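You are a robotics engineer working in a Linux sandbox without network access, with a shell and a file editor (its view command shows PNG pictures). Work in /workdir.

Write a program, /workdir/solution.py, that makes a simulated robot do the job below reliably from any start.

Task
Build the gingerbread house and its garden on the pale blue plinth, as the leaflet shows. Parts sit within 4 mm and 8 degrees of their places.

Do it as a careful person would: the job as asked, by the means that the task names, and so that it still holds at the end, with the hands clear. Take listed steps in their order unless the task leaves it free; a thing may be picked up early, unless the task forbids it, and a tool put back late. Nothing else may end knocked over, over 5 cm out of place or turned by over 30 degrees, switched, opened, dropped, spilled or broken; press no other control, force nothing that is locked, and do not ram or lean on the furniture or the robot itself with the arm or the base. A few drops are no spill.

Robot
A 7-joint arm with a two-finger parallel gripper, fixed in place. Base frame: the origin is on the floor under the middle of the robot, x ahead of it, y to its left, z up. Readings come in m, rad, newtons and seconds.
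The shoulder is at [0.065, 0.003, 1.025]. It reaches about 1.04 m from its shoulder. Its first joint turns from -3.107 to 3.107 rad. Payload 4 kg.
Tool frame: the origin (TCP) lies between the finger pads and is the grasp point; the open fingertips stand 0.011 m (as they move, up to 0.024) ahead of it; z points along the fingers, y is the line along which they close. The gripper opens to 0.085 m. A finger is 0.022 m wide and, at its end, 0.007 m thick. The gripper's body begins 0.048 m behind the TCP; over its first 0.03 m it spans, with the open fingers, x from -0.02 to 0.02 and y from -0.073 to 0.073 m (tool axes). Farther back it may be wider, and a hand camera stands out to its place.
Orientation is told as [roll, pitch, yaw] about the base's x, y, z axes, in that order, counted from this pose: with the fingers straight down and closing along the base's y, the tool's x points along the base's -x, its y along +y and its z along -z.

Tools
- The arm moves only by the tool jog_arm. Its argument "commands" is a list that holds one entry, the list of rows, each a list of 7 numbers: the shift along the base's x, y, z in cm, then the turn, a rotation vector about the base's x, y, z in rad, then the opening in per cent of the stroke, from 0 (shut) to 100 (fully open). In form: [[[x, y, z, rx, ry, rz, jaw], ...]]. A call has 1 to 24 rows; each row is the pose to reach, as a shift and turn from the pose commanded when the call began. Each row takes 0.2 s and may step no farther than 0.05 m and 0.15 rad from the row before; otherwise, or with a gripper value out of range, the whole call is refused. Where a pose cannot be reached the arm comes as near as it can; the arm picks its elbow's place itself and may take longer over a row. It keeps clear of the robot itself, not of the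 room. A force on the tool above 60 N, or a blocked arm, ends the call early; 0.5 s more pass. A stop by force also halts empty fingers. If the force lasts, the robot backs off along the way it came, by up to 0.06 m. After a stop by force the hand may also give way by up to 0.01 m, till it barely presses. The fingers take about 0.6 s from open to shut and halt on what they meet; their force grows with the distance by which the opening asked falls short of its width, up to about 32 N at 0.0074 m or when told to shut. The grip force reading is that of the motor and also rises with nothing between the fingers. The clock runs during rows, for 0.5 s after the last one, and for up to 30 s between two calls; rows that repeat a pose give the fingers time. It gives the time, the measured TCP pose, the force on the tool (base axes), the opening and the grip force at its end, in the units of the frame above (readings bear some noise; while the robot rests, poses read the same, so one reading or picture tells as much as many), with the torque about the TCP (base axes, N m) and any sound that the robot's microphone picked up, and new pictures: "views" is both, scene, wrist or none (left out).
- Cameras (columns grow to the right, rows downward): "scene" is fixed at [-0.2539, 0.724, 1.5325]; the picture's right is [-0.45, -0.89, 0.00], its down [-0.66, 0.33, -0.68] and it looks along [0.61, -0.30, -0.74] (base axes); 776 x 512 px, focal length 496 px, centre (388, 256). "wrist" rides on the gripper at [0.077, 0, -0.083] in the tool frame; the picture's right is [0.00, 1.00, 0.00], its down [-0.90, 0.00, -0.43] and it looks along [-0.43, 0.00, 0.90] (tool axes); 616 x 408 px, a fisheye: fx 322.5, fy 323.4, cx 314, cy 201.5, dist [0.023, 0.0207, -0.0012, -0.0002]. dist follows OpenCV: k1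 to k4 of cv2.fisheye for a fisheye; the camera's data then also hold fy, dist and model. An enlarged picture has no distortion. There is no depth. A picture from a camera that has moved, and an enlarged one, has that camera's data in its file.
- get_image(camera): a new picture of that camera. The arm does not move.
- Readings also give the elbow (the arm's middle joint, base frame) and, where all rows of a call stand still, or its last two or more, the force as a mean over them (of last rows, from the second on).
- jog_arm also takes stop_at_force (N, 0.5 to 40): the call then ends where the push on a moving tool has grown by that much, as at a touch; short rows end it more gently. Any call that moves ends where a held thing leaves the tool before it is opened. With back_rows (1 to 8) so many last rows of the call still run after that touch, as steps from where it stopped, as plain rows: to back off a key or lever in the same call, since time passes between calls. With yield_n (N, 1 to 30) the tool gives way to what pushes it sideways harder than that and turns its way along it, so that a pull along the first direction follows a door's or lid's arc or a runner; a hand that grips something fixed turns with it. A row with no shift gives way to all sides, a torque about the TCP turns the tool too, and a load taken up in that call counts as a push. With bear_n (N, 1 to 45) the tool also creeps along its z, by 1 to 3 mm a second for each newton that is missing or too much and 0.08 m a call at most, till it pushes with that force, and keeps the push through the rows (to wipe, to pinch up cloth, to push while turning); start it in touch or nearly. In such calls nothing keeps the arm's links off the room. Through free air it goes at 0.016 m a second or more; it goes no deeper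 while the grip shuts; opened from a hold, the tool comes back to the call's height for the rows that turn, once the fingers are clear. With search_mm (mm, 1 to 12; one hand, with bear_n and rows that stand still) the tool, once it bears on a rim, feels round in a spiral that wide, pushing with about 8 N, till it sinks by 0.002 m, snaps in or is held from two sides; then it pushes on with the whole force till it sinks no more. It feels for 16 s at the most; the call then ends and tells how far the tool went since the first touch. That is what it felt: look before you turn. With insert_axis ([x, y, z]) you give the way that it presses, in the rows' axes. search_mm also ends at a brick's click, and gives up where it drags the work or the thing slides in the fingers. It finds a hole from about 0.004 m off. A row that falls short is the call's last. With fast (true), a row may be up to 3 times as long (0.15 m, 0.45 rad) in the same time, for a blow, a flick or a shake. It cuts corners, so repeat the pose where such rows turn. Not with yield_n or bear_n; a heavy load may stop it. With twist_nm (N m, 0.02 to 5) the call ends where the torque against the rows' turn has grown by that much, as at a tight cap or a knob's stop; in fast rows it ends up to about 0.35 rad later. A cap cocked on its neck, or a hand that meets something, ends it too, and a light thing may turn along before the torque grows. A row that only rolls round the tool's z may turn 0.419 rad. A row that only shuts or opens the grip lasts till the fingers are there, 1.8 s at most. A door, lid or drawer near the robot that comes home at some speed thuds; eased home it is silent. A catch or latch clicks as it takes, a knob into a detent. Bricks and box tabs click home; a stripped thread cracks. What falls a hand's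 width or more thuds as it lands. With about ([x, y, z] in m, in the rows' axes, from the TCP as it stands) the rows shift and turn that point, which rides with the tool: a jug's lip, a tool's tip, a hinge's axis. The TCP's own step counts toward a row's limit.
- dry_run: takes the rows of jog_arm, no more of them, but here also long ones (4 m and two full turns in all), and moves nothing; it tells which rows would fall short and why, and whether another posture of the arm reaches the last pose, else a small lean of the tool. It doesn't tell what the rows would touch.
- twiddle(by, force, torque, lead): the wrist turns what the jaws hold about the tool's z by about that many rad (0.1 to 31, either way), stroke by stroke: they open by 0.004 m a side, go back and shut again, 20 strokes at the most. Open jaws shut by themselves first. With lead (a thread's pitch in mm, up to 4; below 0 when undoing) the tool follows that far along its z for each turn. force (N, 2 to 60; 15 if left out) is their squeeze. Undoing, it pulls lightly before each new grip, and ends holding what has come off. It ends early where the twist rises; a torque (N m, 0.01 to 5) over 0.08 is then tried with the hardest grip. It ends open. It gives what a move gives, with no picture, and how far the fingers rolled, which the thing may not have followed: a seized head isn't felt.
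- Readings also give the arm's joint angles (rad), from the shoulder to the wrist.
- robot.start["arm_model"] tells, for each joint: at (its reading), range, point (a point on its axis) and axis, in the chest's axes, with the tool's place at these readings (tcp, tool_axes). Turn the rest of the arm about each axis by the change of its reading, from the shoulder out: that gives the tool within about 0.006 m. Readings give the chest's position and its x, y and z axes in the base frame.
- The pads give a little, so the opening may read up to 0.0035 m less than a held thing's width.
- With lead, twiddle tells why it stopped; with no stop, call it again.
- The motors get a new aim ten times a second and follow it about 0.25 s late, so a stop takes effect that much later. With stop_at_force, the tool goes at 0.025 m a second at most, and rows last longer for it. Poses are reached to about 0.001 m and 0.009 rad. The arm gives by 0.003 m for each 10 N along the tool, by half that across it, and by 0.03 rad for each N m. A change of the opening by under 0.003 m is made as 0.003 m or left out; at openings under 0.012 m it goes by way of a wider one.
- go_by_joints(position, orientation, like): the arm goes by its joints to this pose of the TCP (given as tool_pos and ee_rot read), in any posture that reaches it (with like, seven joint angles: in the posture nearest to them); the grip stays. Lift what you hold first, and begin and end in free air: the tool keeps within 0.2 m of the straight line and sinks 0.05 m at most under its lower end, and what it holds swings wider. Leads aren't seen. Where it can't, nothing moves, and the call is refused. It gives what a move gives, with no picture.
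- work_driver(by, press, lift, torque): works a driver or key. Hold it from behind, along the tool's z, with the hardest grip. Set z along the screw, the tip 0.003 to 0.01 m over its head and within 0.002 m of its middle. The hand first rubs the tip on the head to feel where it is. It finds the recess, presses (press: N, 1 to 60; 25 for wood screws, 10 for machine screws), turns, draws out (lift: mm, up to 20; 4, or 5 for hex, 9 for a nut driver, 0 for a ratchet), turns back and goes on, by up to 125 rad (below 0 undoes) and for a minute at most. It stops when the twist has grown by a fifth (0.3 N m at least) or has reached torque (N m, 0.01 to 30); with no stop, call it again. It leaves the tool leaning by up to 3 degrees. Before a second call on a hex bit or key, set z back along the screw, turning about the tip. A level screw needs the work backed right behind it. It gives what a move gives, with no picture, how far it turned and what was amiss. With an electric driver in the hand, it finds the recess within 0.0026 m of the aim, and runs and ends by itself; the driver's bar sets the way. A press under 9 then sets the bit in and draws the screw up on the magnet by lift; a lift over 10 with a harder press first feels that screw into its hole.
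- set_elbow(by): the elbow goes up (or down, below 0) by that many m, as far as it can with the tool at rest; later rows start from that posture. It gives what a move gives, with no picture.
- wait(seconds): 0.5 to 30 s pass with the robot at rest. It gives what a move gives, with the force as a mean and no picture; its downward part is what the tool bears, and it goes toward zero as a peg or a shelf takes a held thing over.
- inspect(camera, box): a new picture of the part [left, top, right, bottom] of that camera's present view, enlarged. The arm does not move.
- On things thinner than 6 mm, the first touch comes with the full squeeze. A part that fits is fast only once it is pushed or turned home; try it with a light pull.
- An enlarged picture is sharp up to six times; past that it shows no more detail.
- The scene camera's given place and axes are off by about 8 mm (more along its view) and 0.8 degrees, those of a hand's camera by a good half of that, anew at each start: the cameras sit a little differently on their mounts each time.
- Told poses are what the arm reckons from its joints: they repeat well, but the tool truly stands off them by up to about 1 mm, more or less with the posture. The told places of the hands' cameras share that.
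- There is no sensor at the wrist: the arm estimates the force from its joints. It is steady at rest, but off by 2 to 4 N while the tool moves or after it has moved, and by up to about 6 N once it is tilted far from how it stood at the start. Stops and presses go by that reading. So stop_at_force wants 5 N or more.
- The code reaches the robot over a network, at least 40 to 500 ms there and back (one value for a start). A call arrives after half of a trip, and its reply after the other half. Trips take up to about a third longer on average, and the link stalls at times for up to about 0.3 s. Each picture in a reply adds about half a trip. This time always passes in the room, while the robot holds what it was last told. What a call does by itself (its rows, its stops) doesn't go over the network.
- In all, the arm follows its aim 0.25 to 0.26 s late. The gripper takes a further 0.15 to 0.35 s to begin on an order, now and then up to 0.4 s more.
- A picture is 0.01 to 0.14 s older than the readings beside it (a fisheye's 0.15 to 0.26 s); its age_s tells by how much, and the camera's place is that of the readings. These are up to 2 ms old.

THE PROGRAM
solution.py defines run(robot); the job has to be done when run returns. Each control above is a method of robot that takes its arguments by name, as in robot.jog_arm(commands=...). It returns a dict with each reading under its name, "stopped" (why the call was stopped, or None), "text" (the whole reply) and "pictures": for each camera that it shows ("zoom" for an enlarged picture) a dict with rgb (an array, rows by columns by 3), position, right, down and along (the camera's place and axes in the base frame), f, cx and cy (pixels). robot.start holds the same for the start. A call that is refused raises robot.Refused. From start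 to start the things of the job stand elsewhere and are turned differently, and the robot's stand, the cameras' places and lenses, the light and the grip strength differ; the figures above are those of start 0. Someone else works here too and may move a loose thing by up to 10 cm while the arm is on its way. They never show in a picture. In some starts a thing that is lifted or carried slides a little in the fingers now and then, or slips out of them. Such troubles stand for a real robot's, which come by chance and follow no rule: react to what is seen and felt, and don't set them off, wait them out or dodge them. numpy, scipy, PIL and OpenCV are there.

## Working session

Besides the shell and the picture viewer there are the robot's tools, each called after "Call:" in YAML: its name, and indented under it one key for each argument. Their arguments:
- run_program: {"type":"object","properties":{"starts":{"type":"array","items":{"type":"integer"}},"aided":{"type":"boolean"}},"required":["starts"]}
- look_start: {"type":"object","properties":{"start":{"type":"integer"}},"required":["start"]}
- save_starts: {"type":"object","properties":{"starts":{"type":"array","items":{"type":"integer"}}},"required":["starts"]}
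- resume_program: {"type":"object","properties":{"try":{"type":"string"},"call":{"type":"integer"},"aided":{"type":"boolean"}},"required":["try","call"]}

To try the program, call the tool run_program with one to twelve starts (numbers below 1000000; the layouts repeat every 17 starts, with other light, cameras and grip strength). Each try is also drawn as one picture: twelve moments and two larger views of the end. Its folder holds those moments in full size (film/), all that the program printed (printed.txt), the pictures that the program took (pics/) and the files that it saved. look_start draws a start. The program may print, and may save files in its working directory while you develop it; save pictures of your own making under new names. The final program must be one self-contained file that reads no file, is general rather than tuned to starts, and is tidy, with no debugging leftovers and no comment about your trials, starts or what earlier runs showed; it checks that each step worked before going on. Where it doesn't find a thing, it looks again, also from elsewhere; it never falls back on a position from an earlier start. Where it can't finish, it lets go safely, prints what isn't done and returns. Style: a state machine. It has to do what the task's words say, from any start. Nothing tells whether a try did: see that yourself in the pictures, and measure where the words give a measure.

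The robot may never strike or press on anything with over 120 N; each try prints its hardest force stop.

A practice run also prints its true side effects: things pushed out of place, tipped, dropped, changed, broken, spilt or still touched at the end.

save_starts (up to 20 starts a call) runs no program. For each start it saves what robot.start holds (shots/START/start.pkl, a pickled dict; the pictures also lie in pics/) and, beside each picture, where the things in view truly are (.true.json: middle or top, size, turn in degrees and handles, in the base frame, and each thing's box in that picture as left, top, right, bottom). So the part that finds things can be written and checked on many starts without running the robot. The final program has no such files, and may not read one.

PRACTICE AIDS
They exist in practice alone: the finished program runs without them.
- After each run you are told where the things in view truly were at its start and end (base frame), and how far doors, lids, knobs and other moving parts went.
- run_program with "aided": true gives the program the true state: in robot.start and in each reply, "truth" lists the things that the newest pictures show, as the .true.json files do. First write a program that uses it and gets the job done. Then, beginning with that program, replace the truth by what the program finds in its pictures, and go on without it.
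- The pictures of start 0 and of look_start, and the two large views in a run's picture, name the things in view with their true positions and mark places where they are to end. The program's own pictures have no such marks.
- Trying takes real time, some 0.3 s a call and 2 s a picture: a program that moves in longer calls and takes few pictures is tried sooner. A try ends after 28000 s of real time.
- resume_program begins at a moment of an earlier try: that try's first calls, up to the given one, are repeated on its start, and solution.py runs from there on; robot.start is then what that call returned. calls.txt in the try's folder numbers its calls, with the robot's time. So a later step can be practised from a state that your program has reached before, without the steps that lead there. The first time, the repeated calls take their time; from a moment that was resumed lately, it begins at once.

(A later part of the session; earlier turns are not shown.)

```bash
cd /workdir; cat src/i_builder.py; cat dev/mk.py dev/z_dev.py dev/lo.sh
```

```text
# ---------------------------------------------------------------------------------------------------- the job

PLINTH_TOP = np.array(list(itertools.product(range(-95, 96, 10), range(-130, 131, 10), [0]))) * MM
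GENTLY = {"speed": 0.025, "stop_at_force": 12}
NUDGES = [(0, 0), (0, 0), (1.4, 0), (-1.4, 0), (0, 1), (0, -1)]
SEEN, FOUND = 0.15, 0.3
MOST_ATTEMPTS = 8


class Builder:
    """The state machine.  Each state is a method that does one step, checks it, and returns the next state."""

    def __init__(self, robot):
        self.robot = robot
        self.arm = Arm(robot)
        self.cameras = Cameras(robot, self.arm)
        self.kit = self.bench = self.planner = None
        self.part = self.plan = None
        self.holding, self.drift = False, np.eye(4)
        self.attempts, self.tries = collections.Counter(), collections.Counter()

    def run(self):
        state = self.find_kit
        while state is not None:
            try:
                state = state()
            except (Stopped, self.robot.Refused) as trouble:
                state = functools.partial(self.recover, trouble)

    def again(self, what, most):
        """Counts one more try at something, and tells whether that is still allowed."""
        self.tries[what] += 1
        return self.tries[what] <= most

    # ------------------------------------------------------------------------------------------------ helpers

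    def heading_of(self, point):
        x, y, _ = point - self.arm.shoulder
        return math.atan2(y, x)

    def stand_by(self, heading):
        """Brings the tool high over the table, toward a heading, with the elbow up."""
        side = -math.copysign(1, self.arm.joints[6])
        for reach, twist in itertools.product((0.44, 0.5), (1.2, 0.6, 2.0, -1.2)):
            goal = frame(self.arm.shoulder + [reach * math.cos(heading), reach * math.sin(heading), 0.03],
                         turn(UP * (heading + side * twist)) @ DOWN)
            with contextlib.suppress(self.robot.Refused):
                return self.arm.swing(goal)
        return self.arm.travel(self.arm.course(self.arm.aim, goal))

    def go(self, goal):
        """Takes the hand up, across and down to a pose, clear of everything."""
        first, *arch = self.planner.crossing(goal, self.part if self.holding else None)
        if first[2, 3] > self.arm.aim[2, 3] + 1 * MM:
            self.arm.move(first)
        self.arm.travel(arch)
        if np.linalg.norm(arch[-1][:3, 3] - goal[:3, 3]) > 0.1 * MM:
            self.arm.move(goal)

    def balance(self, camera, views):
        """Takes the plinth's blue as the reference for a camera's colours."""
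        points, bodies = placed(self.kit, PLINTH_TOP), self.bench.part_bodies() if self.bench else ()
        pixels = [view.project(points[view.sees(points, bodies)]) for view in views]
        logs = [view.sample(view.logs, seen[None])[0] for view, seen in zip(views, pixels) if len(seen)]
        self.cameras.whites[camera] = np.median(np.vstack(logs), 0)
        for view in views:
            view.white = self.cameras.whites[camera]

    def look_around(self, target, distance, count, part=None):
        """Wrist pictures of a point from several sides; enlarged ones if they are of a part."""
        views = []
        for tool in self.planner.viewpoints(target, distance, count, part):
            self.go(tool)
            self.arm.rest()
            views.append(self.cameras.whole("wrist") if part is None else self.close_up("wrist", part.body, 0.02))
        return views

    def close_up(self, camera, body, margin=0.012):
        """An enlarged picture of a body, which may lie in the hand's shadow."""
        corners = box(*zip(body.shape.low - margin, body.shape.high + margin))
        view = self.cameras.close_up(camera, placed(body.pose, corners))
        view.shade = 1.0
        return view

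    def close_ups(self, body):
        return [self.close_up(camera, body) for camera in ("wrist", "scene") if self.cameras.whites[camera] is not None]

    def track(self, part, views, pivot, usual, possible):
        return track(part.body, views, self.bench.bodies(part), pivot, spread(*usual), spread(*possible))

    # ------------------------------------------------------------------------------------------------ getting ready

    def find_kit(self):
        """Finds the plinth roughly, in the scene camera's picture or else in the wrist camera's."""
        heading = self.heading_of(self.arm.pose[:3, 3])
        for camera, change in (("scene", None), ("scene", 0.8), ("wrist", None), ("scene", -0.8), ("wrist", None)):
            if change is not None:
                self.stand_by(heading + change)
            result = find_plinth(self.cameras.whole(camera), self.arm.shoulder, range(0, 360, 5))
            if result.quality > 0.68:
                self.kit = result.pose
                return self.calibrate
        return self.finish

    def calibrate(self):
        """Looks at the plinth from five sides, to learn just where it is and how the wrist camera sits."""
        self.stand_by(self.heading_of(self.arm.pose[:3, 3]))
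        side, tools, views, plinths = -math.copysign(1, self.arm.joints[6]), [], [], []
        for heading, tilt in ((90, 0.15), (70, 0.7), (180, 0.3), (-90, 0.15), (-70, 0.7)):
            middle = self.kit[:3, 3]
            tool = self.cameras.tool_for(middle, 0.29, self.heading_of(middle) + side * heading * DEG, tilt)
            self.arm.travel(self.arm.course(self.arm.aim, tool))
            self.arm.rest()
            view = self.cameras.whole("wrist")
            result = fit(Body(PLINTH, self.kit), [view], spread(6, 6, 6, 1, 1, 1))
            if result.quality < 0.68:
                yaw = round(math.atan2(self.kit[1, 0], self.kit[0, 0]) / DEG)
                result = find_plinth(view, self.arm.shoulder, (yaw - 3, yaw, yaw + 3))
            result = fit(Body(PLINTH, result.pose), [view], spread(2, 2, 2, 0.7, 0.7, 0.7))
            if result.quality > 0.68:
                self.kit = result.pose
                tools.append(view.pose @ inverse(self.cameras.mount))
                views.append(view)
                plinths.append(result.pose)
        error, self.kit, residual = calibrate(tools, views, plinths, self.cameras.mount) if len(views) > 3 else (None, None, 1)
        if residual > 1 * MM:
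            return self.find_kit if self.again("calibration", 2) else self.finish
        self.cameras.errors["wrist"] = error
        for view in views:
            view.pose = view.pose @ error
        self.balance("wrist", views)
        self.bench = Bench(self.kit)
        self.planner = Planner(self.arm, self.cameras, self.bench)
        return functools.partial(self.survey, views)

    def register_scene(self):
        """Learns from the plinth how the scene camera sits, if it now has a good view of it."""
        view = self.close_up("scene", self.bench.plinth, 0.025)
        bodies, top = self.bench.part_bodies(), placed(self.kit, PLINTH_TOP)
        yaw = round(math.atan2(self.kit[1, 0], self.kit[0, 0]) / DEG)
        result = find_plinth(view, self.arm.shoulder, (yaw - 3, yaw, yaw + 3))
        result = fit(Body(PLINTH, result.pose), [view], spread(2, 2, 4, 0.7, 0.7, 0.7))
        correction = self.kit @ inverse(result.pose)
        view.pose, told = correction @ view.pose, view.pose
        if result.quality > 0.65 and view.sees(top, bodies).mean() > 0.75:
            self.cameras.errors["scene"] = self.cameras.errors["scene"] @ inverse(told) @ view.pose
            self.balance("scene", [view])

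    def survey(self, views=()):
        """Looks over the whole table for the parts that lie loose."""
        views = list(views)
        for side in (1, -1):
            views += self.look_around(self.bench.point(0, side * 330, MAT_Z), 0.38, 2)
            if self.cameras.whites["scene"] is None:
                self.register_scene()
            if self.cameras.whites["scene"] is not None:
                views.append(self.cameras.close_up("scene", placed(self.kit, box(210, 230, 20) * MM - [0, side * 0.3, 0])))
        for part in self.bench.parts:
            if part.pose is None:
                merit, pose = self.bench.locate(part, views)
                part.pose = pose if merit > FOUND else None
        return self.choose

    # ------------------------------------------------------------------------------------------------ one part

    def choose(self):
        """Takes up the first part that is not in its place yet."""
        self.part = next((part for part in self.bench.parts if not part.done), None)
        if self.part is None:
            return self.review
        self.tries.clear()
        self.attempts[self.part.name] += 1
        if self.attempts[self.part.name] > MOST_ATTEMPTS:
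            return self.finish
        if self.part.pose is None:
            return self.search
        return self.reach if self.part.home is not None and self.attempts[self.part.name] == 1 else self.examine

    def search(self, around=None):
        """Looks for the part near a point, and then all over the table."""
        part, bench, finding = self.part, self.bench, NOTHING
        part.pose = None
        if around is not None:
            around = bench.ground(around)
            views = self.look_around(around, 0.3, 3)
            finding = best_of([bench.locate(part, views, around), bench.seated(part, views)])
        if finding.merit < FOUND:
            distance = 0.3 + 0.03 * (self.attempts[part.name] % 3)
            views = [view for y in (-430, -220, 0, 220, 430) for view in self.look_around(bench.point(0, y, 0), distance, 2)]
            finding = best_of([finding, bench.locate(part, views), bench.seated(part, views)])
        if finding.merit < SEEN:
            return self.choose
        part.pose = finding.pose
        return self.examine

    def examine(self):
        """Measures the part from close by, from two sides."""
        part, bench, place = self.part, self.bench, self.part.body.middle
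        views = self.look_around(place, 0.2, 2, part)
        finding = self.track(part, views, frame(place), (2, 2, 2, 3.5, 3.5, 4), (4, 4, 2, 4, 4, 8))
        if finding.merit < 0.6:
            finding = best_of([finding, bench.at_rest(part, views, bench.ground(place)), bench.seated(part, views)])
        if finding.merit < SEEN:
            return functools.partial(self.search, place) if self.again("search", 3) else self.choose
        part.pose = bench.settled(part.shape, finding.pose)
        if np.linalg.norm(part.body.middle - place) > 15 * MM and self.again("examine", 3):
            return self.examine
        part.done = bench.sits_right(part)
        return self.choose if part.done else self.reach

    def sight_part(self):
        """Measures the part under the hand again, and tells the finding."""
        self.arm.rest()
        views, pivot = [self.close_up("wrist", self.part.body)], frame(self.part.body.middle)
        return self.track(self.part, views, pivot, (1.2, 1.2, 0.4, 1, 1, 2), (4, 4, 0.4, 1, 1, 5))

    def reach(self):
        """Plans the part's move, and brings the open fingers down on both sides of it."""
        part = self.part
        self.plan = None if self.bench.covered(part) else self.planner.plan(part)
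        if self.plan is None:
            return self.choose
        part.pose, self.arm.opening = self.plan.pick.pose, self.plan.pick.opening
        self.go(raised(part.pose @ self.plan.grasp.pose, 45))
        merit, pose = self.sight_part()
        moved = np.linalg.norm(placed(pose, part.shape.corners) - placed(part.pose, part.shape.corners), axis=1).max()
        if merit > SEEN:
            part.pose = pose
        if merit < SEEN or moved > 6 * MM:
            return self.examine if self.again("reach", 3) else self.choose
        tool = part.pose @ self.plan.grasp.pose
        self.arm.move(raised(tool, 32), tool, **GENTLY)
        return self.grip

    def grip(self):
        """Closes the fingers on the part, no harder than it needs."""
        part, arm, grip = self.part, self.arm, self.plan.grasp.grip
        merit, pose = self.sight_part()
        if merit > SEEN:
            if np.linalg.norm(pose[:3, 3] - part.pose[:3, 3]) > 5 * MM:
                return self.let_go
            part.pose = pose
        for count, shortfall in enumerate(grip.shortfalls):
            if count:
                arm.grip(grip.width + 6)
            arm.grip(grip.width - shortfall)
            if arm.squeeze > grip.firm * (1 - 0.12 * count) and -1.5 < arm.width - grip.width < 2.5:
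                part.held, self.holding = inverse(arm.pose) @ part.pose, True
                if part.home is not None and self.attempts[part.name] == 1 and not self.tries:
                    part.home[:2, 3] = (inverse(self.kit) @ part.pose)[:2, 3]
                return self.lift
        return self.let_go

    def lift(self):
        """Lifts the part out of its slot or off the table."""
        start = self.arm.aim
        if self.arm.feel(raised(start, 32), GENTLY["speed"], GENTLY["stop_at_force"]):
            return self.carry
        if not self.sight_held():
            return self.lost
        self.arm.feel(start, 0.02, 6)
        return self.let_go

    def carry(self):
        """Carries the part to where its way into its place begins."""
        self.go(self.plan.place.route[0] @ inverse(self.part.held))
        return self.approach

    def sight_held(self):
        """Measures the part in the hand, and the hand over the plinth; tells whether the part is still held."""
        part, arm = self.part, self.arm
        arm.rest()
        self.drift = np.eye(4)
        if self.plan.final:
            result = fit(self.bench.plinth, [self.cameras.whole("wrist")], spread(0.7, 0.7, 0.7, 0.1, 0.1, 0.2),
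                         self.bench.part_bodies())
            self.drift = self.kit @ inverse(result.pose) if result.quality > 0.4 else self.drift
        tool = self.drift @ arm.pose
        part.pose = tool @ part.held
        views = self.close_ups(part.body)
        views[0].pose = self.drift @ views[0].pose
        for view in views:
            view.blockers[0].pose = tool
        pads = tool @ at(z=fingertip(self.plan.grasp.grip.width) - 8)
        merit, pose = self.track(part, views, pads, (1.5, 0.4, 1.5, 0.7, 2.5, 1.2), (4, 0.4, 4, 0.7, 6, 1.5))
        change = motion_of(inverse(part.pose) @ pose)
        slid = np.linalg.norm(change[:3]) > 2.5 * MM or np.linalg.norm(change[3:]) > 3 * DEG
        if merit > 0.8 * SEEN:
            part.held, part.pose = part.held @ motion(change if slid else 0.7 * change), pose
        return arm.squeeze > 0.9 or merit > SEEN and (arm.squeeze > 0.4 or not slid)

    def tool_at(self, pose):
        """The pose to tell the arm for the held part to be at a pose."""
        return inverse(self.drift) @ pose @ inverse(self.part.held)

    def approach(self):
        """Brings the part right over its place."""
        if not self.sight_held():
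< truncated lines 301-319 >
..., bodies = hand(round(self.arm.width), False), self.bench.bodies(self.part)
        return next((rise for rise in range(6) if gaps([Body(fingers, raised(pose, rise) @ inverse(self.part.held))],
                                                       bodies, MM).min() > 0), 6)

    def insert(self):
        """Lets the part down by stages, checking at each that it has gone in and not stayed on a rim."""
        place, (x, y) = self.plan.place, NUDGES[self.tries["insert"]]
        goal = place.goal @ at(x, y)
        self.arm.move(self.tool_at(raised(goal, place.stages[0] - 1.5)), **GENTLY)
        for height in place.stages[1:]:
            target = raised(goal, height + self.headroom(raised(goal, height)))
            self.arm.feel(shifted(self.arm.aim, (self.tool_at(target) - self.arm.aim)[2, 3] * UP), 0.012, 8)
            if not self.sight_held():
                return self.lost
            if (inverse(target) @ self.part.pose)[2, 3] > 3 * MM:
                return self.withdraw
        return self.release

    def withdraw(self):
        """Lifts a part that did not go in, for another try."""
        retry = self.again("insert", len(NUDGES) - 1)
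        if not retry and not self.plan.final:
            return self.release
        rise = self.plan.place.route[-1][2, 3] - (self.drift @ self.arm.pose @ self.part.held)[2, 3]
        self.arm.move(shifted(self.arm.aim, max(0.0, rise + 1 * MM) * UP), speed=0.03)
        return self.align if retry else self.set_aside

    def release(self):
        """Opens the fingers and draws them off the part."""
        place = self.plan.place
        self.part.pose, self.holding = place.goal, False
        self.arm.grip(place.opening)
        self.arm.move(shifted(self.arm.aim, place.retreat), speed=0.05, stop_at_force=12)
        return self.check if self.plan.final else self.choose

    def confirm(self, part, views):
        """Measures a part that should be in its place, and notes whether it is."""
        merit, pose = self.track(part, views, part.pose, (1.2, 1.2, 1.2, 2, 2, 2), (3, 3, 3, 3, 3, 3))
        part.pose = pose if merit > SEEN else part.pose
        part.done = merit > SEEN and self.bench.sits_right(part)

    def check(self):
        """Looks whether the part has stayed in its place."""
        self.arm.rest()
        self.confirm(self.part, self.close_ups(self.part.body))
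        return self.choose

    # ------------------------------------------------------------------------------------------------ trouble

    def let_go(self):
        """Opens the fingers where they are, lifts them clear, and bears in mind that this grasp did not work."""
        self.holding = False
        self.part.mishaps.append(self.plan.pick.pose @ self.plan.grasp.pose)
        self.arm.grip(self.plan.pick.opening)
        self.arm.move(raised(self.arm.aim, 50), speed=0.05)
        return self.choose

    def lost(self):
        """The part has left the fingers."""
        print(f"the {self.part.name} has left the fingers")
        self.holding, self.part.pose, place = False, None, self.arm.pose[:3, 3]
        self.arm.grip(self.plan.place.opening)
        self.arm.move(raised(self.arm.aim, 45), speed=0.05, stop_at_force=12)
        return functools.partial(self.search, place)

    def set_aside(self):
        """Takes a part that will not go into its place to the rack or to a free spot, for a new grasp."""
        self.part.mishaps.append(self.plan.pick.pose @ self.plan.grasp.pose)
        place = self.planner.refuge(self.part, self.plan.grasp)
        if place is None:
            return self.finish
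        if np.linalg.norm((self.arm.pose @ self.part.held - self.plan.place.route[-1])[:3, 3]) < 10 * MM:
            self.arm.move(*map(self.tool_at, self.plan.place.route[::-1]), **GENTLY)
        self.plan = self.plan._replace(place=place, final=False)
        self.tries.clear()
        return self.carry

    def recover(self, trouble):
        """After a move that ended early: backs off, and goes on from what the hand then holds."""
        print(f"stopped: {trouble}")
        if not self.again("recovery", 6):
            return self.finish
        if self.holding and not self.sight_held():
            return self.lost
        if not self.holding and self.plan is not None:
            self.arm.opening = max(self.arm.opening, self.plan.place.opening)
        self.arm.back_off()
        if self.bench is None:
            return self.find_kit
        if self.part is None and not any(part.done for part in self.bench.parts):
            return self.survey
        if self.holding:
            return self.set_aside if self.tries["recovery"] > 2 and self.plan.final else self.carry
        if self.plan is not None and self.part is not None:
            self.part.mishaps.append(self.plan.pick.pose @ self.plan.grasp.pose)
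        return self.choose

    # ------------------------------------------------------------------------------------------------ the end

    def review(self):
        """Looks over the house from several sides, and takes up again whatever is no longer in its place."""
        self.attempts["review"] += 1
        if self.attempts["review"] > 2:
            return self.finish
        views = [view for y in (-60, 60) for view in self.look_around(self.bench.point(0, y, 25), 0.26, 3)]
        for part in self.bench.parts:
            if not self.bench.covered(part) or part.home is None:
                self.confirm(part, views)
        return self.finish if all(part.done for part in self.bench.parts) else self.choose

    def finish(self):
        """Leaves the hand empty and clear of the house, and tells what is not done."""
        with contextlib.suppress(Stopped, self.robot.Refused):
            if self.holding:
                bottom = placed(self.arm.pose @ self.part.held, self.part.shape.corners)[:, 2].min()
                self.arm.feel(shifted(self.arm.aim, (self.bench.ground(self.arm.pose[:3, 3])[2] - bottom) * UP), 0.02, 5)
                self.holding = False
                self.arm.grip(self.plan.place.opening)
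                self.arm.move(raised(self.arm.aim, 50), speed=0.05)
        with contextlib.suppress(Stopped, self.robot.Refused):
            for tool in self.planner.viewpoints(self.bench.point(-60, -250, 0), 0.36, 1) if self.planner else ():
                self.go(tool)
        missing = [part.name for part in (self.bench.parts if self.bench else parts_in_order()) if not part.done]
        print(f"not done: {', '.join(missing)}" if missing else "the house and its garden are built")


def run(robot):
    Builder(robot).run()
"""mk.py [stop=N] [resume=RUNDIR:K] [final]"""
import sys,glob,pickle
o=dict(a.split('=') if '=' in a else (a,1) for a in sys.argv[1:])
s=''.join(open(f).read() for f in sorted(glob.glob('/workdir/src/[a-y]_*.py')))
if 'final' not in o:
    s+=open('/workdir/dev/z_dev.py').read()
    if 'stop' in o: s+=f"STOP_AFTER={o['stop']}\n"
    if 'skip' in o: s+='SKIP=True\n'
    if 'resume' in o:
        d,k=o['resume'].split(':');d=glob.glob(f'/workdir/runs/{d}*')[0];L=pickle.load(open(d+'/log.pkl','rb'))
        S=[x for x in L['snaps'] if sum(q[1] for q in x['parts'])==int(k)][0] if not k.startswith('c') else [x for x in L['snaps'] if x['calls']==int(k[1:])][0]
        S['start']=L['start'];s+=f"RESUME={pickle.dumps(S).hex()!r}\n";print(d,'call',S['calls'])
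    if 'extra' in o: s+=open('/workdir/dev/'+o['extra']).read()
open('/workdir/solution.py','w').write(s);compile(s,'s','exec')


# ==== DEV
import pickle, time, sys, traceback
LOG = {'fits': [], 'views': [], 'snaps': [], 'truth': []}
_txt = open('log.txt', 'w')
np.set_printoptions(suppress=True, linewidth=200)
NAMES = {id(v): k for k, v in list(globals().items()) if isinstance(v, Shape)}
NAMES.update({id(v): f'FIXTURES[{k}]' for k, v in enumerate(FIXTURES)})
CUR = {'state': '', 'calls': 0, 'time': 0, 'pics': 0, 'b': None}
def say(*a): print(*a, file=_txt, flush=True)
class Spy:
    def __init__(self, robot): self._r = robot; self.start = robot.start; self.Refused = robot.Refused
    def __getattr__(self, name):
        def call(**k):
            CUR['calls'] += 1
            try: r = getattr(self._r, name)(**k)
            except self._r.Refused as e:
                say('   REFUSED', name, str(e)[:200]); raise
            CUR['time'] = r.get('time_s', CUR['time']); CUR['pics'] += len(r.get('pictures') or {})
            if r.get('stopped'): say('   STOPPED', name, r['stopped'][:70], r.get('tool_pos'), r.get('contact_force'), r.get('gripper_width'), r.get('grip_force'))
            if r.get('sound') or 'sound' in r.get('text', '').lower(): say('   SOUND', r.get('sound'), r['text'][-200:].replace('\n', ' '))
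            if r.get('truth'): LOG['truth'].append((CUR['calls'], r['truth']))
            return r
        return call
_view0 = Cameras._view
def _view1(self, camera, picture):
    v = _view0(self, camera, picture); v.index = len(LOG['views'])
    LOG['views'].append(dict(n=CUR['pics'], call=CUR['calls'], camera=camera, pose=v.pose, focal=v.focal, centre=v.centre, fisheye=v.fisheye, white=v.white,
        tool=self.arm.pose, width=self.arm.width, elbow=self.arm.elbow, shoulder=self.arm.shoulder, state=CUR['state'], sum=int(v.rgb.sum())))
    return v
Cameras._view = _view1
def _note(who, body, views, others, pivot, prior, pose, text, **more):
    b = CUR['b']; d = motion_of(inverse(body.pose) @ pose)
    LOG['fits'].append(dict(who=who, state=CUR['state'], part=b.part and b.part.name, shape=NAMES[id(body.shape)], pose=body.pose, prior=prior, pivot=pivot,
        views=[(v.index, v.pose, v.white, v.blockers[0].pose) for v in views], others=[(NAMES[id(o.shape)], o.pose) for o in others], **more))
    say(f"   fit{len(LOG['fits'])-1} {who} {NAMES[id(body.shape)]} {text} d{(d[:3]/MM).round(1)}{(d[3:]/DEG).round(1)}")
_fit0 = fit
def fit(body, views, prior, others=(), pivot=None):
    r = _fit0(body, views, prior, others, pivot)
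    who = sys._getframe(1).f_code.co_name
    if who in ('calibrate', 'register_scene', 'sight_held'): _note(who, body, views, others, pivot, prior, r.pose, f'q{r.quality:.2f}', result=tuple(r))
    return r
_track0 = track
def track(body, views, others, pivot, usual, possible):
    r = _track0(body, views, others, pivot, usual, possible)
    _note(sys._getframe(2).f_code.co_name, body, views, others, pivot, usual, r.pose, f'm{r.merit:.2f}', result=(r.pose, r.merit, 0, usual), possible=possible, shade=views[0].shade if views else 0)
    return r
def _tell(name):
    f = getattr(Bench, name)
    def g(self, part, *a, **k):
        r = f(self, part, *a, **k)
        if sys._getframe(1).f_code.co_name != '<genexpr>':
            K = None if r.pose is None else inverse(self.kit) @ r.pose
            say(f'   {name} {part.name} m{r.merit:.2f}', '' if K is None else f'{(placed(K, part.shape.middle)/MM).round()} up{K[2,:3].round(1)} x{K[:3,0].round(1)}')
        return r
    setattr(Bench, name, g)
for _n in ('locate', 'seated', 'at_rest'): _tell(_n)
_grip0 = Arm.grip
def _grip1(self, o):
    _grip0(self, o)
    if CUR['state'] == 'grip' and self.squeeze > .25: say(f'   ask {o:.1f} -> {self.width:.1f}/{self.squeeze:.1f}')
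Arm.grip = _grip1
_follow0 = Arm.follow
def _follow1(self, poses, *a, **k):
    ok = _follow0(self, poses, *a, **k)
    if not ok: say('   SHORT', (motion_of(inverse(poses[-1]) @ self.pose)).round(3), self.joints.round(2), self.joints_for(self.pose).round(2))
    return ok
Arm.follow = _follow1
def _snap(b):
    return dict(calls=CUR['calls'], kit=b.kit, errors=dict(b.cameras.errors), whites=dict(b.cameras.whites), parts=[(p.pose, p.done) for p in b.bench.parts],
                opening=b.arm.opening, aim=b.arm.aim, arrivals=b.arm.arrivals)
def _wrap(name):
    f = getattr(Builder, name)
    @functools.wraps(f)
    def g(self, *a, **k):
        CUR['state'] = name; p = self.part
        if name == 'choose':
            LOG['snaps'].append(_snap(self)); pickle.dump(LOG, open('log.pkl', 'wb'))
            q = next((q for q in self.bench.parts if not q.done), None)
            if SKIP and q and self.attempts[q.name] >= 2: q.done = True; print('SKIPPED', q.name); say('SKIPPED', q.name)
            if sum(q.done for q in self.bench.parts) >= STOP_AFTER: return self.finish
        s = ''
        if p is not None and p.pose is not None and self.plan is not None and name in ('align', 'insert', 'withdraw', 'release', 'check', 'choose'):
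            d = motion_of(inverse(self.plan.place.goal) @ p.pose); s = f'off{(d[:3]/MM).round(1)}{(d[3:]/DEG).round(1)} done={p.done}'
        if name == 'grip' and self.plan:
            P = self.plan; K = inverse(self.kit) @ P.pick.pose @ P.grasp.pose; T = inverse(self.kit) @ P.place.goal @ P.grasp.pose
            s = f'plan {P.cost:.1f} g{P.grasp.cost:.1f} pk{P.pick.cost:.1f} z{K[:3,2].round(1)} x{K[:3,0].round(1)} -> z{T[:3,2].round(1)} x{T[:3,0].round(1)} r{len(P.place.route)} {P.final}'
        say(f"[{CUR['calls']} t{CUR['time']:.0f} c{time.process_time():.0f}] {name} {p.name if p and name in ('reach','examine','search','choose') else ''} w{self.arm.width:.1f} g{self.arm.squeeze:.1f} F{self.arm.force.round(0)} {s}")
        return f(self, *a, **k)
    setattr(Builder, name, g)
STOP_AFTER = 99
SKIP = False
RESUME = None
def run(robot):
    for n in STATES:
        if hasattr(Builder, n): _wrap(n)
    if RESUME:
        S = pickle.loads(bytes.fromhex(RESUME)); now = robot.start; spy = Spy(robot); spy.start = S['start']; CUR['calls'] = S['calls']
        b = CUR['b'] = Builder(spy); b.arm._read({**now, 'stopped': None})
        b.kit = S['kit']; b.cameras.errors, b.cameras.whites = S['errors'], S['whites']; b.arm.opening, b.arm.aim, b.arm.arrivals = S['opening'], S['aim'], S['arrivals']
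        b.bench = Bench(b.kit); b.planner = Planner(b.arm, b.cameras, b.bench)
        for p, (pose, done) in zip(b.bench.parts, S['parts']): p.pose, p.done = pose, done
        b.find_kit = b.choose
    else:
        b = CUR['b'] = Builder(Spy(robot))
    LOG['start'] = {k: v for k, v in b.robot.start.items() if k not in ('pictures', 'truth', 'text')}
    LOG['start']['pictures'] = {k: {**v, 'rgb': np.zeros(np.shape(v['rgb']), np.uint8)[:, :, :0]} for k, v in b.robot.start['pictures'].items()}
    try: b.run()
    except Exception: traceback.print_exc(); say(traceback.format_exc())
    finally:
        if b.bench: LOG['snaps'].append(_snap(b))
        pickle.dump(LOG, open('log.pkl', 'wb'))
STATES = 'find_kit calibrate survey choose search examine reach grip lift carry approach align insert withdraw release check let_go lost recover review finish set_aside'.split()
#!/bin/bash
# lo.sh RUN FROM_CALL TO_CALL : compact log
awk -v a=${2:-0} -v b=${3:-99999} '/^\[/{c=substr($1,2)+0} c>=a&&c<=b' /workdir/runs/$1*/log.txt | grep -v "sight_held PLINTH" | sed -e 's/ sd\[.*//' -e 's/  */ /g' -e 's/\[ /[/g' -e 's/ c[0-9]*\]/]/' | awk '/^ merit/{printf " m%s",$2;next}{printf "\n%s",$0}END{print ""}' | cut -c1-${4:-170}
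```

```bash
cd /workdir; sed -n 296,325p src/i_builder.py; ls runs/023_start41; bash dev/lo.sh 023_start41 100 175 170
```

```text
        return inverse(self.drift) @ pose @ inverse(self.part.held)

    def approach(self):
        """Brings the part right over its place."""
        if not self.sight_held():
            return self.lost
        for pose in self.plan.place.route:
            self.arm.move(self.tool_at(pose), speed=0.06, stop_at_force=12)
        return self.align

    def align(self):
        """Measures the part over its place until it stands true."""
        if not self.sight_held():
            return self.lost
        entry = self.tool_at(self.plan.place.route[-1])
        miss = motion_of(inverse(entry @ self.part.held) @ self.arm.pose @ self.part.held)
        if (np.linalg.norm(miss[:2]) > 1.2 * MM or np.linalg.norm(miss[3:]) > 2 * DEG) and self.again("align", 8):
            self.arm.move(entry, **GENTLY)
            return self.align
        return self.insert

    def headroom(self, pose):
        """How many mm short of a pose the held part must stay for the fingers to keep off everything."""
        fingers, bodies = hand(round(self.arm.width), False), self.bench.bodies(self.part)
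        return next((rise for rise in range(6) if gaps([Body(fingers, raised(pose, rise) @ inverse(self.part.held))],
                                                       bodies, MM).min() > 0), 6)

    def insert(self):
        """Lets the part down by stages, checking at each that it has gone in and not stayed on a rim."""
        place, (x, y) = self.plan.place, NUDGES[self.tries["insert"]]
calls.txt
film
film.png
log.pkl
log.txt
pics
printed.txt
solution.py

[102 t152] insert w6.8 g3.3 F[0. -3. 1.] off[0.9 0.2 16.7][0.1 -0.6 -0.6] done=False
 fit31 sight_held WINDOW_GABLE m0.65 d[-1.8 -1.1 0.1][-0.6 0.9 0.3]
 fit33 sight_held WINDOW_GABLE m0.64 d[-0.8 -0.4 0.7][-0.4 0.5 0.3]
[113 t162] release w7.2 g3.1 F[0. -3. 3.] off[-2.8 -1.3 2.3][-0.9 1.3 0.6] done=False
[115 t167] check w15.6 g0.1 F[-1. -3. -1.] off[0. 0. 0.][0. 0. 0.] done=False
 fit34 confirm WINDOW_GABLE m0.73 d[-2.5 -1.4 2.6][-0.6 0.4 0.3]
[118 t168] choose window gable w15.6 g0.1 F[-1. -3. -1.] off[-2.5 -1.4 2.6][-0.6 0.4 0.3] done=False
[118 t168] examine window gable w15.6 g0.1 F[-1. -3. -1.] 
 fit35 examine WINDOW_GABLE m0.75 d[2.8 1.2 -3. ][0.5 -0. -0.5]
[127 t183] choose window gable w15.6 g0.1 F[-0. -2. -1.] off[0.3 -0.2 -0.5][-0.1 0.3 -0.2] done=True
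[127 t183] reach right wall w15.6 g0.1 F[-0. -2. -1.] 
 fit36 sight_part WALL m0.91 d[-0.3 -0.1 0. ][-0.3 -0.1 -0. ]
[132 t194] grip w19.6 g0.1 F[-0. -2. 2.] plan 7.0 g0.9 pk1.5 z[0. 0.4 -0.9] x[0. 0.9 0.4] -> z[0.4 -0. -0.9] x[0.9 0. 0.4] r3 True
 fit37 sight_part WALL m0.77 d[-0.3 -0.4 0.1][-0.2 0.2 -0.1]
 ask 6.2 -> 6.8/3.1
[135 t197] lift w6.8 g3.1 F[-0. -2. 2.] 
[136 t200] carry w6.8 g2.7 F[-2. -2. -1.] 
[138 t205] approach w6.8 g2.8 F[-0. -2. 2.] 
 fit39 sight_held WALL m0.74 d[0.3 0.4 0.2][0.2 -0.1 0.4]
[145 t213] align w6.8 g2.7 F[-1. -2. -1.] off[1.2 0.7 77.2][0.2 -0. 25. ] done=False
 fit41 sight_held WALL m0.54 d[-0.3 -0.1 0.3][0.1 0.2 -0.1]
[149 t214] insert w6.8 g3.3 F[-1. -2. -1.] off[-0.1 0.2 17.6][0.1 0.3 0.1] done=False
 fit43 sight_held WALL m0.50 d[-0.6 0.5 2. ][0.6 -0.2 -0. ]
[155 t220] withdraw w6.8 g2.7 F[-2. -2. 3.] off[0.2 0.9 12.5][0.8 -0.2 0. ] done=False
[156 t222] align w6.8 g3.0 F[-1. -2. -2.] off[0.2 0.9 12.5][0.8 -0.2 0. ] done=False
 fit45 sight_held WALL m0.54 d[0.1 -0.5 0.8][-0.6 -0.4 -0.2]
[160 t223] insert w6.8 g2.9 F[-1. -2. -2.] off[0.2 0.2 16.3][-0.1 -0.4 -0. ] done=False
 fit47 sight_held WALL m0.48 d[-0.1 -0. 0.4][-0.3 -0.1 -0.2]
 fit49 sight_held WALL m0.45 d[-0.6 -0.3 0.3][0.1 0.3 0.1]
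[171 t233] release w6.8 g2.8 F[0. -3. 0.] off[-0.3 -0. 0.7][-0.1 -0. -0. ] done=False
[173 t238] check w15.6 g0.1 F[-1. -4. -2.] off[0. 0. 0.][0. 0. 0.] done=False
 fit50 confirm WALL m0.67 d[-0.4 -0.5 0.5][-0.3 -0.2 0.1]
```

View /workdir/runs/023_start41/film.png

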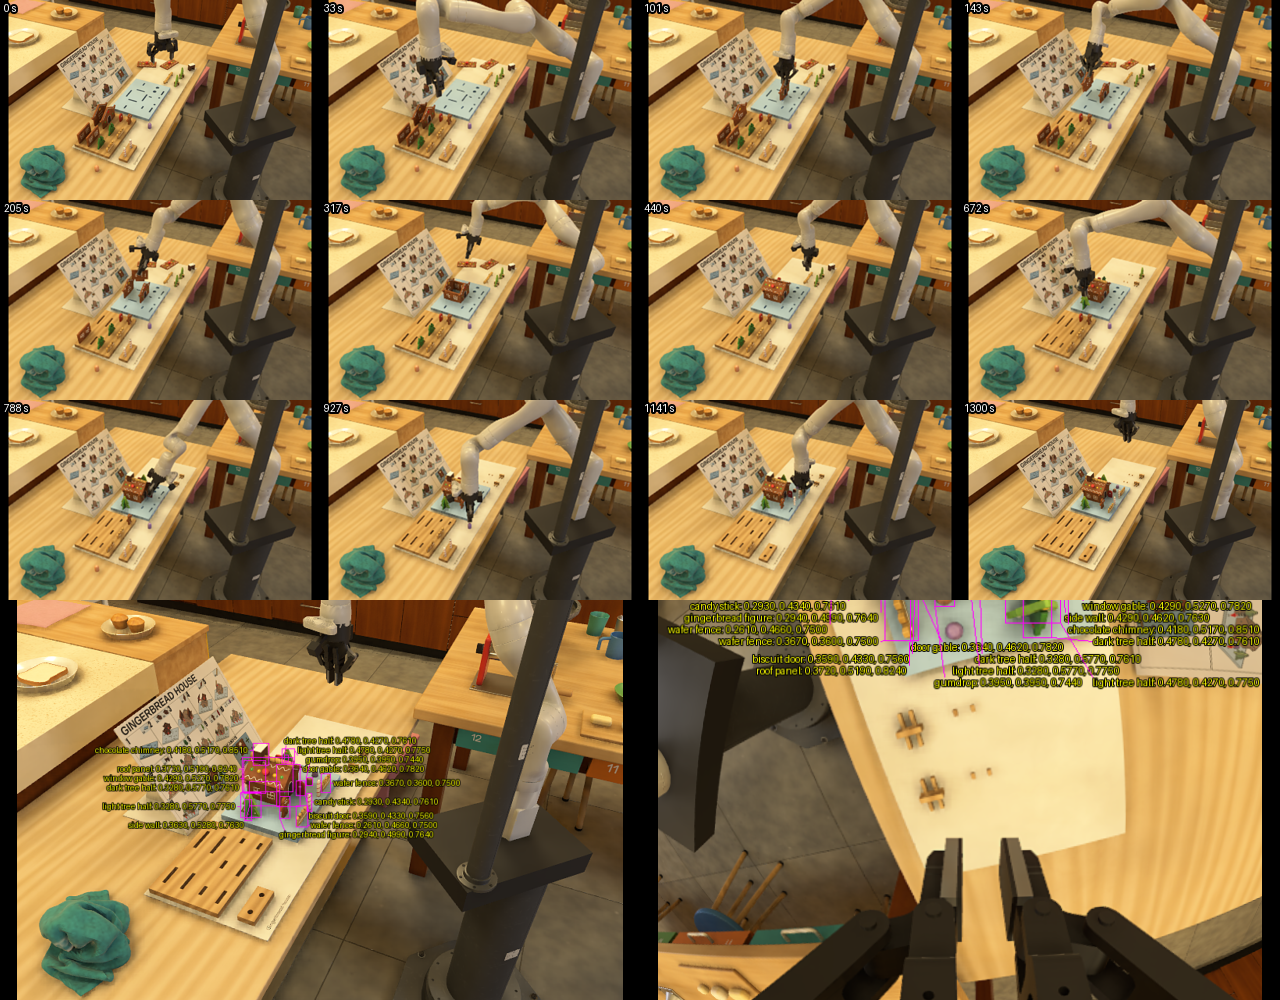

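```bash
cd /workdir; bash dev/lo.sh 023_start41 795 990 170; cat dev/rl.py
```

```text
[797 t1066] lift w6.8 g4.1 F[-0. -4. -0.] 
[798 t1068] carry w6.8 g4.4 F[1. -3. -2.] 
[801 t1074] approach w6.8 g3.8 F[0. -3. -1.] 
 fit219 sight_held FENCE m0.29 d[-0.6 -0.1 0. ][-0.4 1.2 0. ]
[807 t1080] align w6.8 g4.4 F[2. -2. 0.] off[0.5 0.4 41.5][-0.5 1.4 0.2] done=False
 fit221 sight_held FENCE m0.24 d[0.2 -0.3 0.3][0.1 0.6 0.1]
[811 t1081] insert w6.8 g4.1 F[2. -2. 1.] off[0.4 0.1 15.9][0. 0.8 0.1] done=False
 fit223 sight_held FENCE m0.27 d[-0.5 0.4 1.9][0.5 1.8 -0.7]
[817 t1086] withdraw w6.8 g3.4 F[2. -4. 4.] off[-0.2 1.3 11.7][0.5 1.8 -0.9] done=False
[818 t1089] align w6.8 g3.6 F[3. -4. -1.] off[-0.2 1.3 11.7][0.5 1.8 -0.9] done=False
 fit225 sight_held FENCE m0.28 d[0.7 -1. 1. ][0.3 -0.2 2. ]
[822 t1090] insert w6.8 g4.2 F[3. -4. -1.] off[0.6 -0.5 17.3][0.5 1. 1.5] done=False
 fit227 sight_held FENCE m0.24 d[-0.2 -0.1 1.2][-0.5 1. 0.5]
[828 t1095] withdraw w6.8 g4.3 F[2. -4. 4.] off[0. 0.6 11.8][-0.4 0.8 0.1] done=False
[829 t1098] align w6.8 g3.8 F[1. -2. -2.] off[0. 0.6 11.8][-0.4 0.8 0.1] done=False
 fit229 sight_held FENCE m0.32 d[-0.1 0.3 1. ][0.2 1.5 0.3]
[833 t1099] insert w6.8 g3.8 F[1. -2. -2.] off[-0.2 0.2 16. ][-0.1 2.1 0.3] done=False
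 fit231 sight_held FENCE m0.26 d[0.2 -0.2 1.8][-0.2 0.8 0.2]
[839 t1105] withdraw w6.8 g4.4 F[0. -3. 2.] off[1.7 0.6 12. ][-0.2 0.8 -0.2] done=False
[840 t1108] align w6.8 g4.3 F[1. -3. -4.] off[1.7 0.6 12. ][-0.2 0.8 -0.2] done=False
 fit233 sight_held FENCE m0.22 d[-0. -0.2 1. ][0.2 0.9 -0.2]
[845 t1111] align w6.8 g3.9 F[3. -1. -4.] off[1.7 0.2 16.9][-0.1 1.6 -0.4] done=False
 fit235 sight_held FENCE m0.28 d[-0. 0.1 0.5][-0.3 0.8 -0.1]
[849 t1112] insert w6.8 g4.3 F[3. -1. -4.] off[0.1 0.2 17.3][-0.1 0.9 -0.2] done=False
 fit237 sight_held FENCE m0.25 d[0.4 0.1 1.5][-0.5 0.9 0.3]
[855 t1118] withdraw w6.8 g4.0 F[3. -2. 3.] off[-0.7 0.6 12.2][-0.3 0.9 0. ] done=False
[856 t1120] align w6.8 g4.2 F[2. -1. -2.] off[-0.7 0.6 12.2][-0.3 0.9 0. ] done=False
 fit239 sight_held FENCE m0.30 d[0.5 -0.2 1. ][0.1 0.5 -0.2]
[860 t1121] insert w6.8 g4.3 F[2. -1. -3.] off[-0.6 0.5 16.2][-0.1 1.2 -0.3] done=False
 fit241 sight_held FENCE m0.24 d[-0.3 -0.1 1.7][0. 0.6 -0.4]
[866 t1127] withdraw w6.8 g4.0 F[1. -4. 4.] off[-0.2 1.6 12.3][0. 0.8 -0.6] done=False
[867 t1130] align w6.8 g4.5 F[2. -3. -1.] off[-0.2 1.6 12.3][0. 0.8 -0.6] done=False
 fit243 sight_held FENCE m0.25 d[0.3 0.2 0.9][0.1 0. -0.1]
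[871 t1130] insert w6.8 g4.5 F[2. -3. -1.] off[-0. 1.1 16.2][0.1 0.7 -0.6] done=False
 fit245 sight_held FENCE m0.28 d[0.1 0.1 -0.1][-0.2 -0. 0.4]
 fit247 sight_held FENCE m0.29 d[0.2 0.1 0.1][-0.1 -0.1 0.2]
[882 t1140] release w7.2 g4.4 F[2. -3. 1.] off[-0.3 -0.8 6.4][-0.4 -0.1 0.3] done=False
[884 t1145] check w16.0 g0.1 F[2. -2. -2.] off[0. 0. 0.][0. 0. 0.] done=False
 fit248 confirm FENCE m0.49 d[-0.4 0.4 1.9][1.3 -0.9 0.2]
[887 t1146] choose right fence w16.0 g0.1 F[2. -2. -2.] off[-0.4 0.4 1.9][1.3 -0.9 0.2] done=True
[887 t1146] reach left fence w16.0 g0.1 F[2. -2. -2.] 
 fit249 sight_part FENCE m0.47 d[-0.7 0.1 0.1][-0.1 -0.4 0. ]
[893 t1162] grip w20.0 g0.1 F[1. -3. 2.] plan 1.6 g1.0 pk0.0 z[0. 0.2 -1. ] x[0. 1. 0.2] -> z[0. 0.2 -1. ] x[0. 1. 0.2] r2 True
 fit250 sight_part FENCE m0.46 d[-0.5 -0.2 0.1][-0.4 0.4 -0. ]
 ask 6.2 -> 6.8/2.8
[896 t1165] lift w6.8 g2.8 F[1. -3. 2.] 
[897 t1168] carry w6.8 g2.6 F[1. -3. -1.] 
[900 t1174] approach w6.8 g2.8 F[2. -2. 2.] 
 fit252 sight_held FENCE m0.28 d[0.5 -0.2 -0.4][0.5 -0.5 -0. ]
[906 t1179] align w6.8 g3.0 F[1. -2. 2.] off[0.8 -0.1 41.5][0.2 -0.5 -0. ] done=False
 fit254 sight_held FENCE m0.27 d[-0.1 -0.2 0.2][0.1 0.6 -0.2]
[910 t1180] insert w6.8 g3.1 F[1. -2. 2.] off[-0.5 -0.5 17. ][0.2 0.3 -0.2] done=False
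 fit256 sight_held FENCE m0.31 d[-0.1 -0.1 1.1][-0.2 0. -0.1]
 fit258 sight_held FENCE m0.39 d[-1. -0.2 -1. ][-0.3 1.1 -0.2]
[921 t1190] release w6.8 g2.9 F[2. -3. 1.] off[-1.4 -0.5 0.6][-0.4 1.2 -0.4] done=False
[923 t1195] check w16.0 g0.0 F[2. -3. -1.] off[0. 0. 0.][0. 0. 0.] done=False
 fit259 confirm FENCE m0.46 d[-0.4 -1. 0.6][-2. 0.5 0.1]
[926 t1196] choose left fence w16.0 g0.0 F[1. -3. -1.] off[-0.4 -1. 0.6][-2. 0.5 0.1] done=True
[926 t1196] review w16.0 g0.0 F[1. -3. -1.] 
 fit260 confirm WALL m0.45 d[2.7 0.6 0.3][-2.7 0.6 -0.2]
 fit261 confirm PANEL m0.52 d[0.7 -0.4 -0.5][-1.1 0.3 -0.1]
 fit262 confirm PANEL m0.52 d[0.4 0.7 -0.4][-0.3 -0.1 0.3]
 fit263 confirm ROLL m0.57 d[-0.6 0.8 1.1][-0.7 -0. -0.1]
 fit264 confirm CHIMNEY m0.39 d[-0.3 -0.1 -0. ][-0.5 0.3 0. ]
 fit265 confirm LIGHT_TREE m0.51 d[-0.1 -0. -0.4][-0.4 0. -0.1]
 fit266 confirm LIGHT_TREE m0.54 d[-0.2 0.4 -0.8][-0.1 0.3 -0.9]
 fit267 confirm DOOR m0.56 d[1.2 -0.8 -0.7][-0.7 -1.2 0.1]
 fit268 confirm FIGURE m0.54 d[-0.2 -0.3 0. ][0.2 -0.8 -0.6]
 fit269 confirm ORANGE_GUMDROP m0.66 d[0. -0. -0.9][0.6 -0.5 0. ]
 fit270 confirm PURPLE_GUMDROP m0.77 d[0.8 -0. 0.6][-0.2 0.2 -0.1]
 fit271 confirm CANDY m0.46 d[0.1 -0.1 0.4][-0.6 0. -0. ]
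 fit272 confirm CANDY m0.40 d[-0.1 0.3 0.6][-0.6 -0.3 -0.2]
 fit273 confirm FENCE m0.31 d[0.3 -0.7 -1.3][-2.4 0.9 -0.5]
 fit274 confirm FENCE m0.29 d[0.5 1.2 0.2][2.3 -0.1 -0.7]
[951 t1238] choose w16.0 g0.1 F[2. -4. -2.] 
[951 t1238] examine left wall w16.0 g0.1 F[2. -4. -2.] 
 fit275 examine WALL m0.44 d[-2. 0.8 0.4][2.5 -0.1 -0.1]
 at_rest left wall m0.11 [34. 29. 5.] up[-0. 1. 0.1] x[0.7 -0.7 -0. ]
 seated left wall m0.52 [30. 48. 21.] up[-0. 0. 1.] x[1. -0. -0.]
[958 t1250] choose left wall w16.0 g0.1 F[1. -3. -2.] off[-27.4 -115.8 0.9][0.4 0.1 -90.4] done=True
[958 t1250] review w16.0 g0.1 F[1. -3. -2.] 
 fit276 confirm PANEL m0.53 d[0.1 0. -0.1][0.1 -0.1 0.1]
 fit277 confirm PANEL m0.52 d[-0.1 0. -0.1][-0.1 -0.1 0.1]
 fit278 confirm ROLL m0.58 d[-0.1 0. 0.1][1.5 0. -0. ]
 fit279 confirm CHIMNEY m0.45 d[-0.2 0.1 -0. ][0.1 0.3 -0.2]
 fit280 confirm LIGHT_TREE m0.52 d[-0. 0.2 -0.2][0. -0. -0.1]
 fit281 confirm LIGHT_TREE m0.56 d[-0.2 -0.1 -0.3][-0.2 0.2 -0.7]
 fit282 confirm DOOR m0.58 d[0.1 -0.1 -0.2][-0.2 -0.6 0.5]
 fit283 confirm FIGURE m0.51 d[-0.1 0. 0.2][0.1 -0. -0.2]
 fit284 confirm ORANGE_GUMDROP m0.64 d[0.2 0.2 -0.2][0.4 -0.5 0. ]
 fit285 confirm PURPLE_GUMDROP m0.77 d[0.1 -0.2 0. ][-0.5 -0.1 -0.1]
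 fit286 confirm CANDY m0.48 d[-0.1 0.1 -0.1][-0.1 0.1 -0.1]
 fit287 confirm CANDY m0.43 d[-0.2 -0.1 0.1][-0.2 0.1 -0.2]
 fit288 confirm FENCE m0.34 d[0.1 -0.1 -0.2][-0.2 0.4 -0.2]
 fit289 confirm FENCE m0.30 d[0. 0.4 0.1][1.4 -0.1 0.4]
[983 t1291] finish w16.0 g0.0 F[1. -2. -2.] 
from ld import *
import _all
class Run:
    def __init__(s,name):
        s.dir=glob.glob(f'/workdir/runs/{name}*')[0];s.L=pickle.load(open(s.dir+'/log.pkl','rb'))
        s.files=[f for f in sorted(glob.glob(s.dir+'/pics/*.png'),key=lambda f:int(os.path.basename(f).split('_')[0])) if not os.path.basename(f).startswith('000_')]
        s.kit=s.L['snaps'][-1]['kit'] if s.L['snaps'] else None;s.fits=s.L['fits']
    def rgb(s,i):
        d=s.L['views'][i]
        for k in sorted(range(len(s.files)),key=lambda k:abs(k-(d['n']-1)))[:6]:
            im=cv2.imread(s.files[k])[:,:,::-1].copy()
            if int(im.sum())==d['sum']: return im
        raise KeyError(i)
    def view(s,i,pose=None,white=None,tool=None):
        d=s.L['views'][i];v=View.__new__(View);v.rgb=s.rgb(i);v.pose=d['pose'] if pose is None else pose
        v.focal,v.centre,v.fisheye=d['focal'],d['centre'],d['fisheye'];v.size=np.array(v.rgb.shape[1::-1]);v.white=d['white'] if white is None else white
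        v.shade=d.get("shade",0);v.camera=d['camera'];v.blockers=[Body(hand(round(d['width']),v.camera=='scene'),d['tool'] if tool is None else tool)]
        if v.camera=='scene':
            a=Arm.__new__(Arm);a.shoulder=d['shoulder'];a.elbow=d['elbow'];a.pose=d['tool'];v.blockers+=a.links()
        return v
    def fit(s,k):
        f=s.fits[k];sh=lambda n:eval(n,vars(_all))
        return Body(sh(f['shape']),f['pose']),[s.view(*v) for v in f['views']],f['prior'],[Body(sh(n),p) for n,p in f['others']],f['pivot'],Fit(*f['result'])
def show(d): return f"{(d[:3]/MM).round(1)}{(d[3:]/DEG).round(1)}"
def label(im,t): cv2.putText(im,t,(4,16),0,.5,(0,0,0),3);cv2.putText(im,t,(4,16),0,.5,(255,255,255),1);return im
def rect(v,plane,x0,x1,y0,y1,s=6,grid=10,outl=()):
    xs=np.arange(x0*s,x1*s)/s*MM;ys=np.arange(y1*s,y0*s,-1)/s*MM
    im=v.flattened(v.rgb,plane,xs,ys)[0].copy()
    for x in range(-200,200,grid):
        for y in range(-200,200,grid): cv2.drawMarker(im,(int((x-x0)*s),int((y1-y)*s)),(255,255,255) if x and y else (0,255,255),cv2.MARKER_CROSS,5)
    for o in outl: cv2.polylines(im,[((np.array(o)-[x0,y1])*[s,-s]*16).astype(np.int32)],True,(0,255,255),1,cv2.LINE_AA,4)
    return im
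if __name__=='__main__':
    R=Run(sys.argv[1]);ims=[];o=dict(a.split('=') for a in sys.argv[2:] if '=' in a)
    for k in [int(a) for a in sys.argv[2:] if '=' not in a]:
        b,V,prior,O,pv,r=R.fit(k)
        for v in V:
            im=v.rgb.copy()
            if o.get('p'): im=draw(v,[b],im,(255,0,255),O)
            if not o.get('raw'): im=draw(v,[Body(b.shape,r.pose)],im,(0,255,255),O)
            if o.get('h'): im=draw(v,v.blockers[:1],im,(255,255,0)) 
            sc=int(o.get('s',440))/max(im.shape[:2]);ims.append(label(cv2.resize(im,None,fx=sc,fy=sc,interpolation=cv2.INTER_AREA),f'{k} {R.fits[k]["who"]} q{r.quality:.2f}'))
    save('m.png',ims,int(o.get('c',4 if len(ims)>6 else 3 if len(ims)!=4 else 2)))
```

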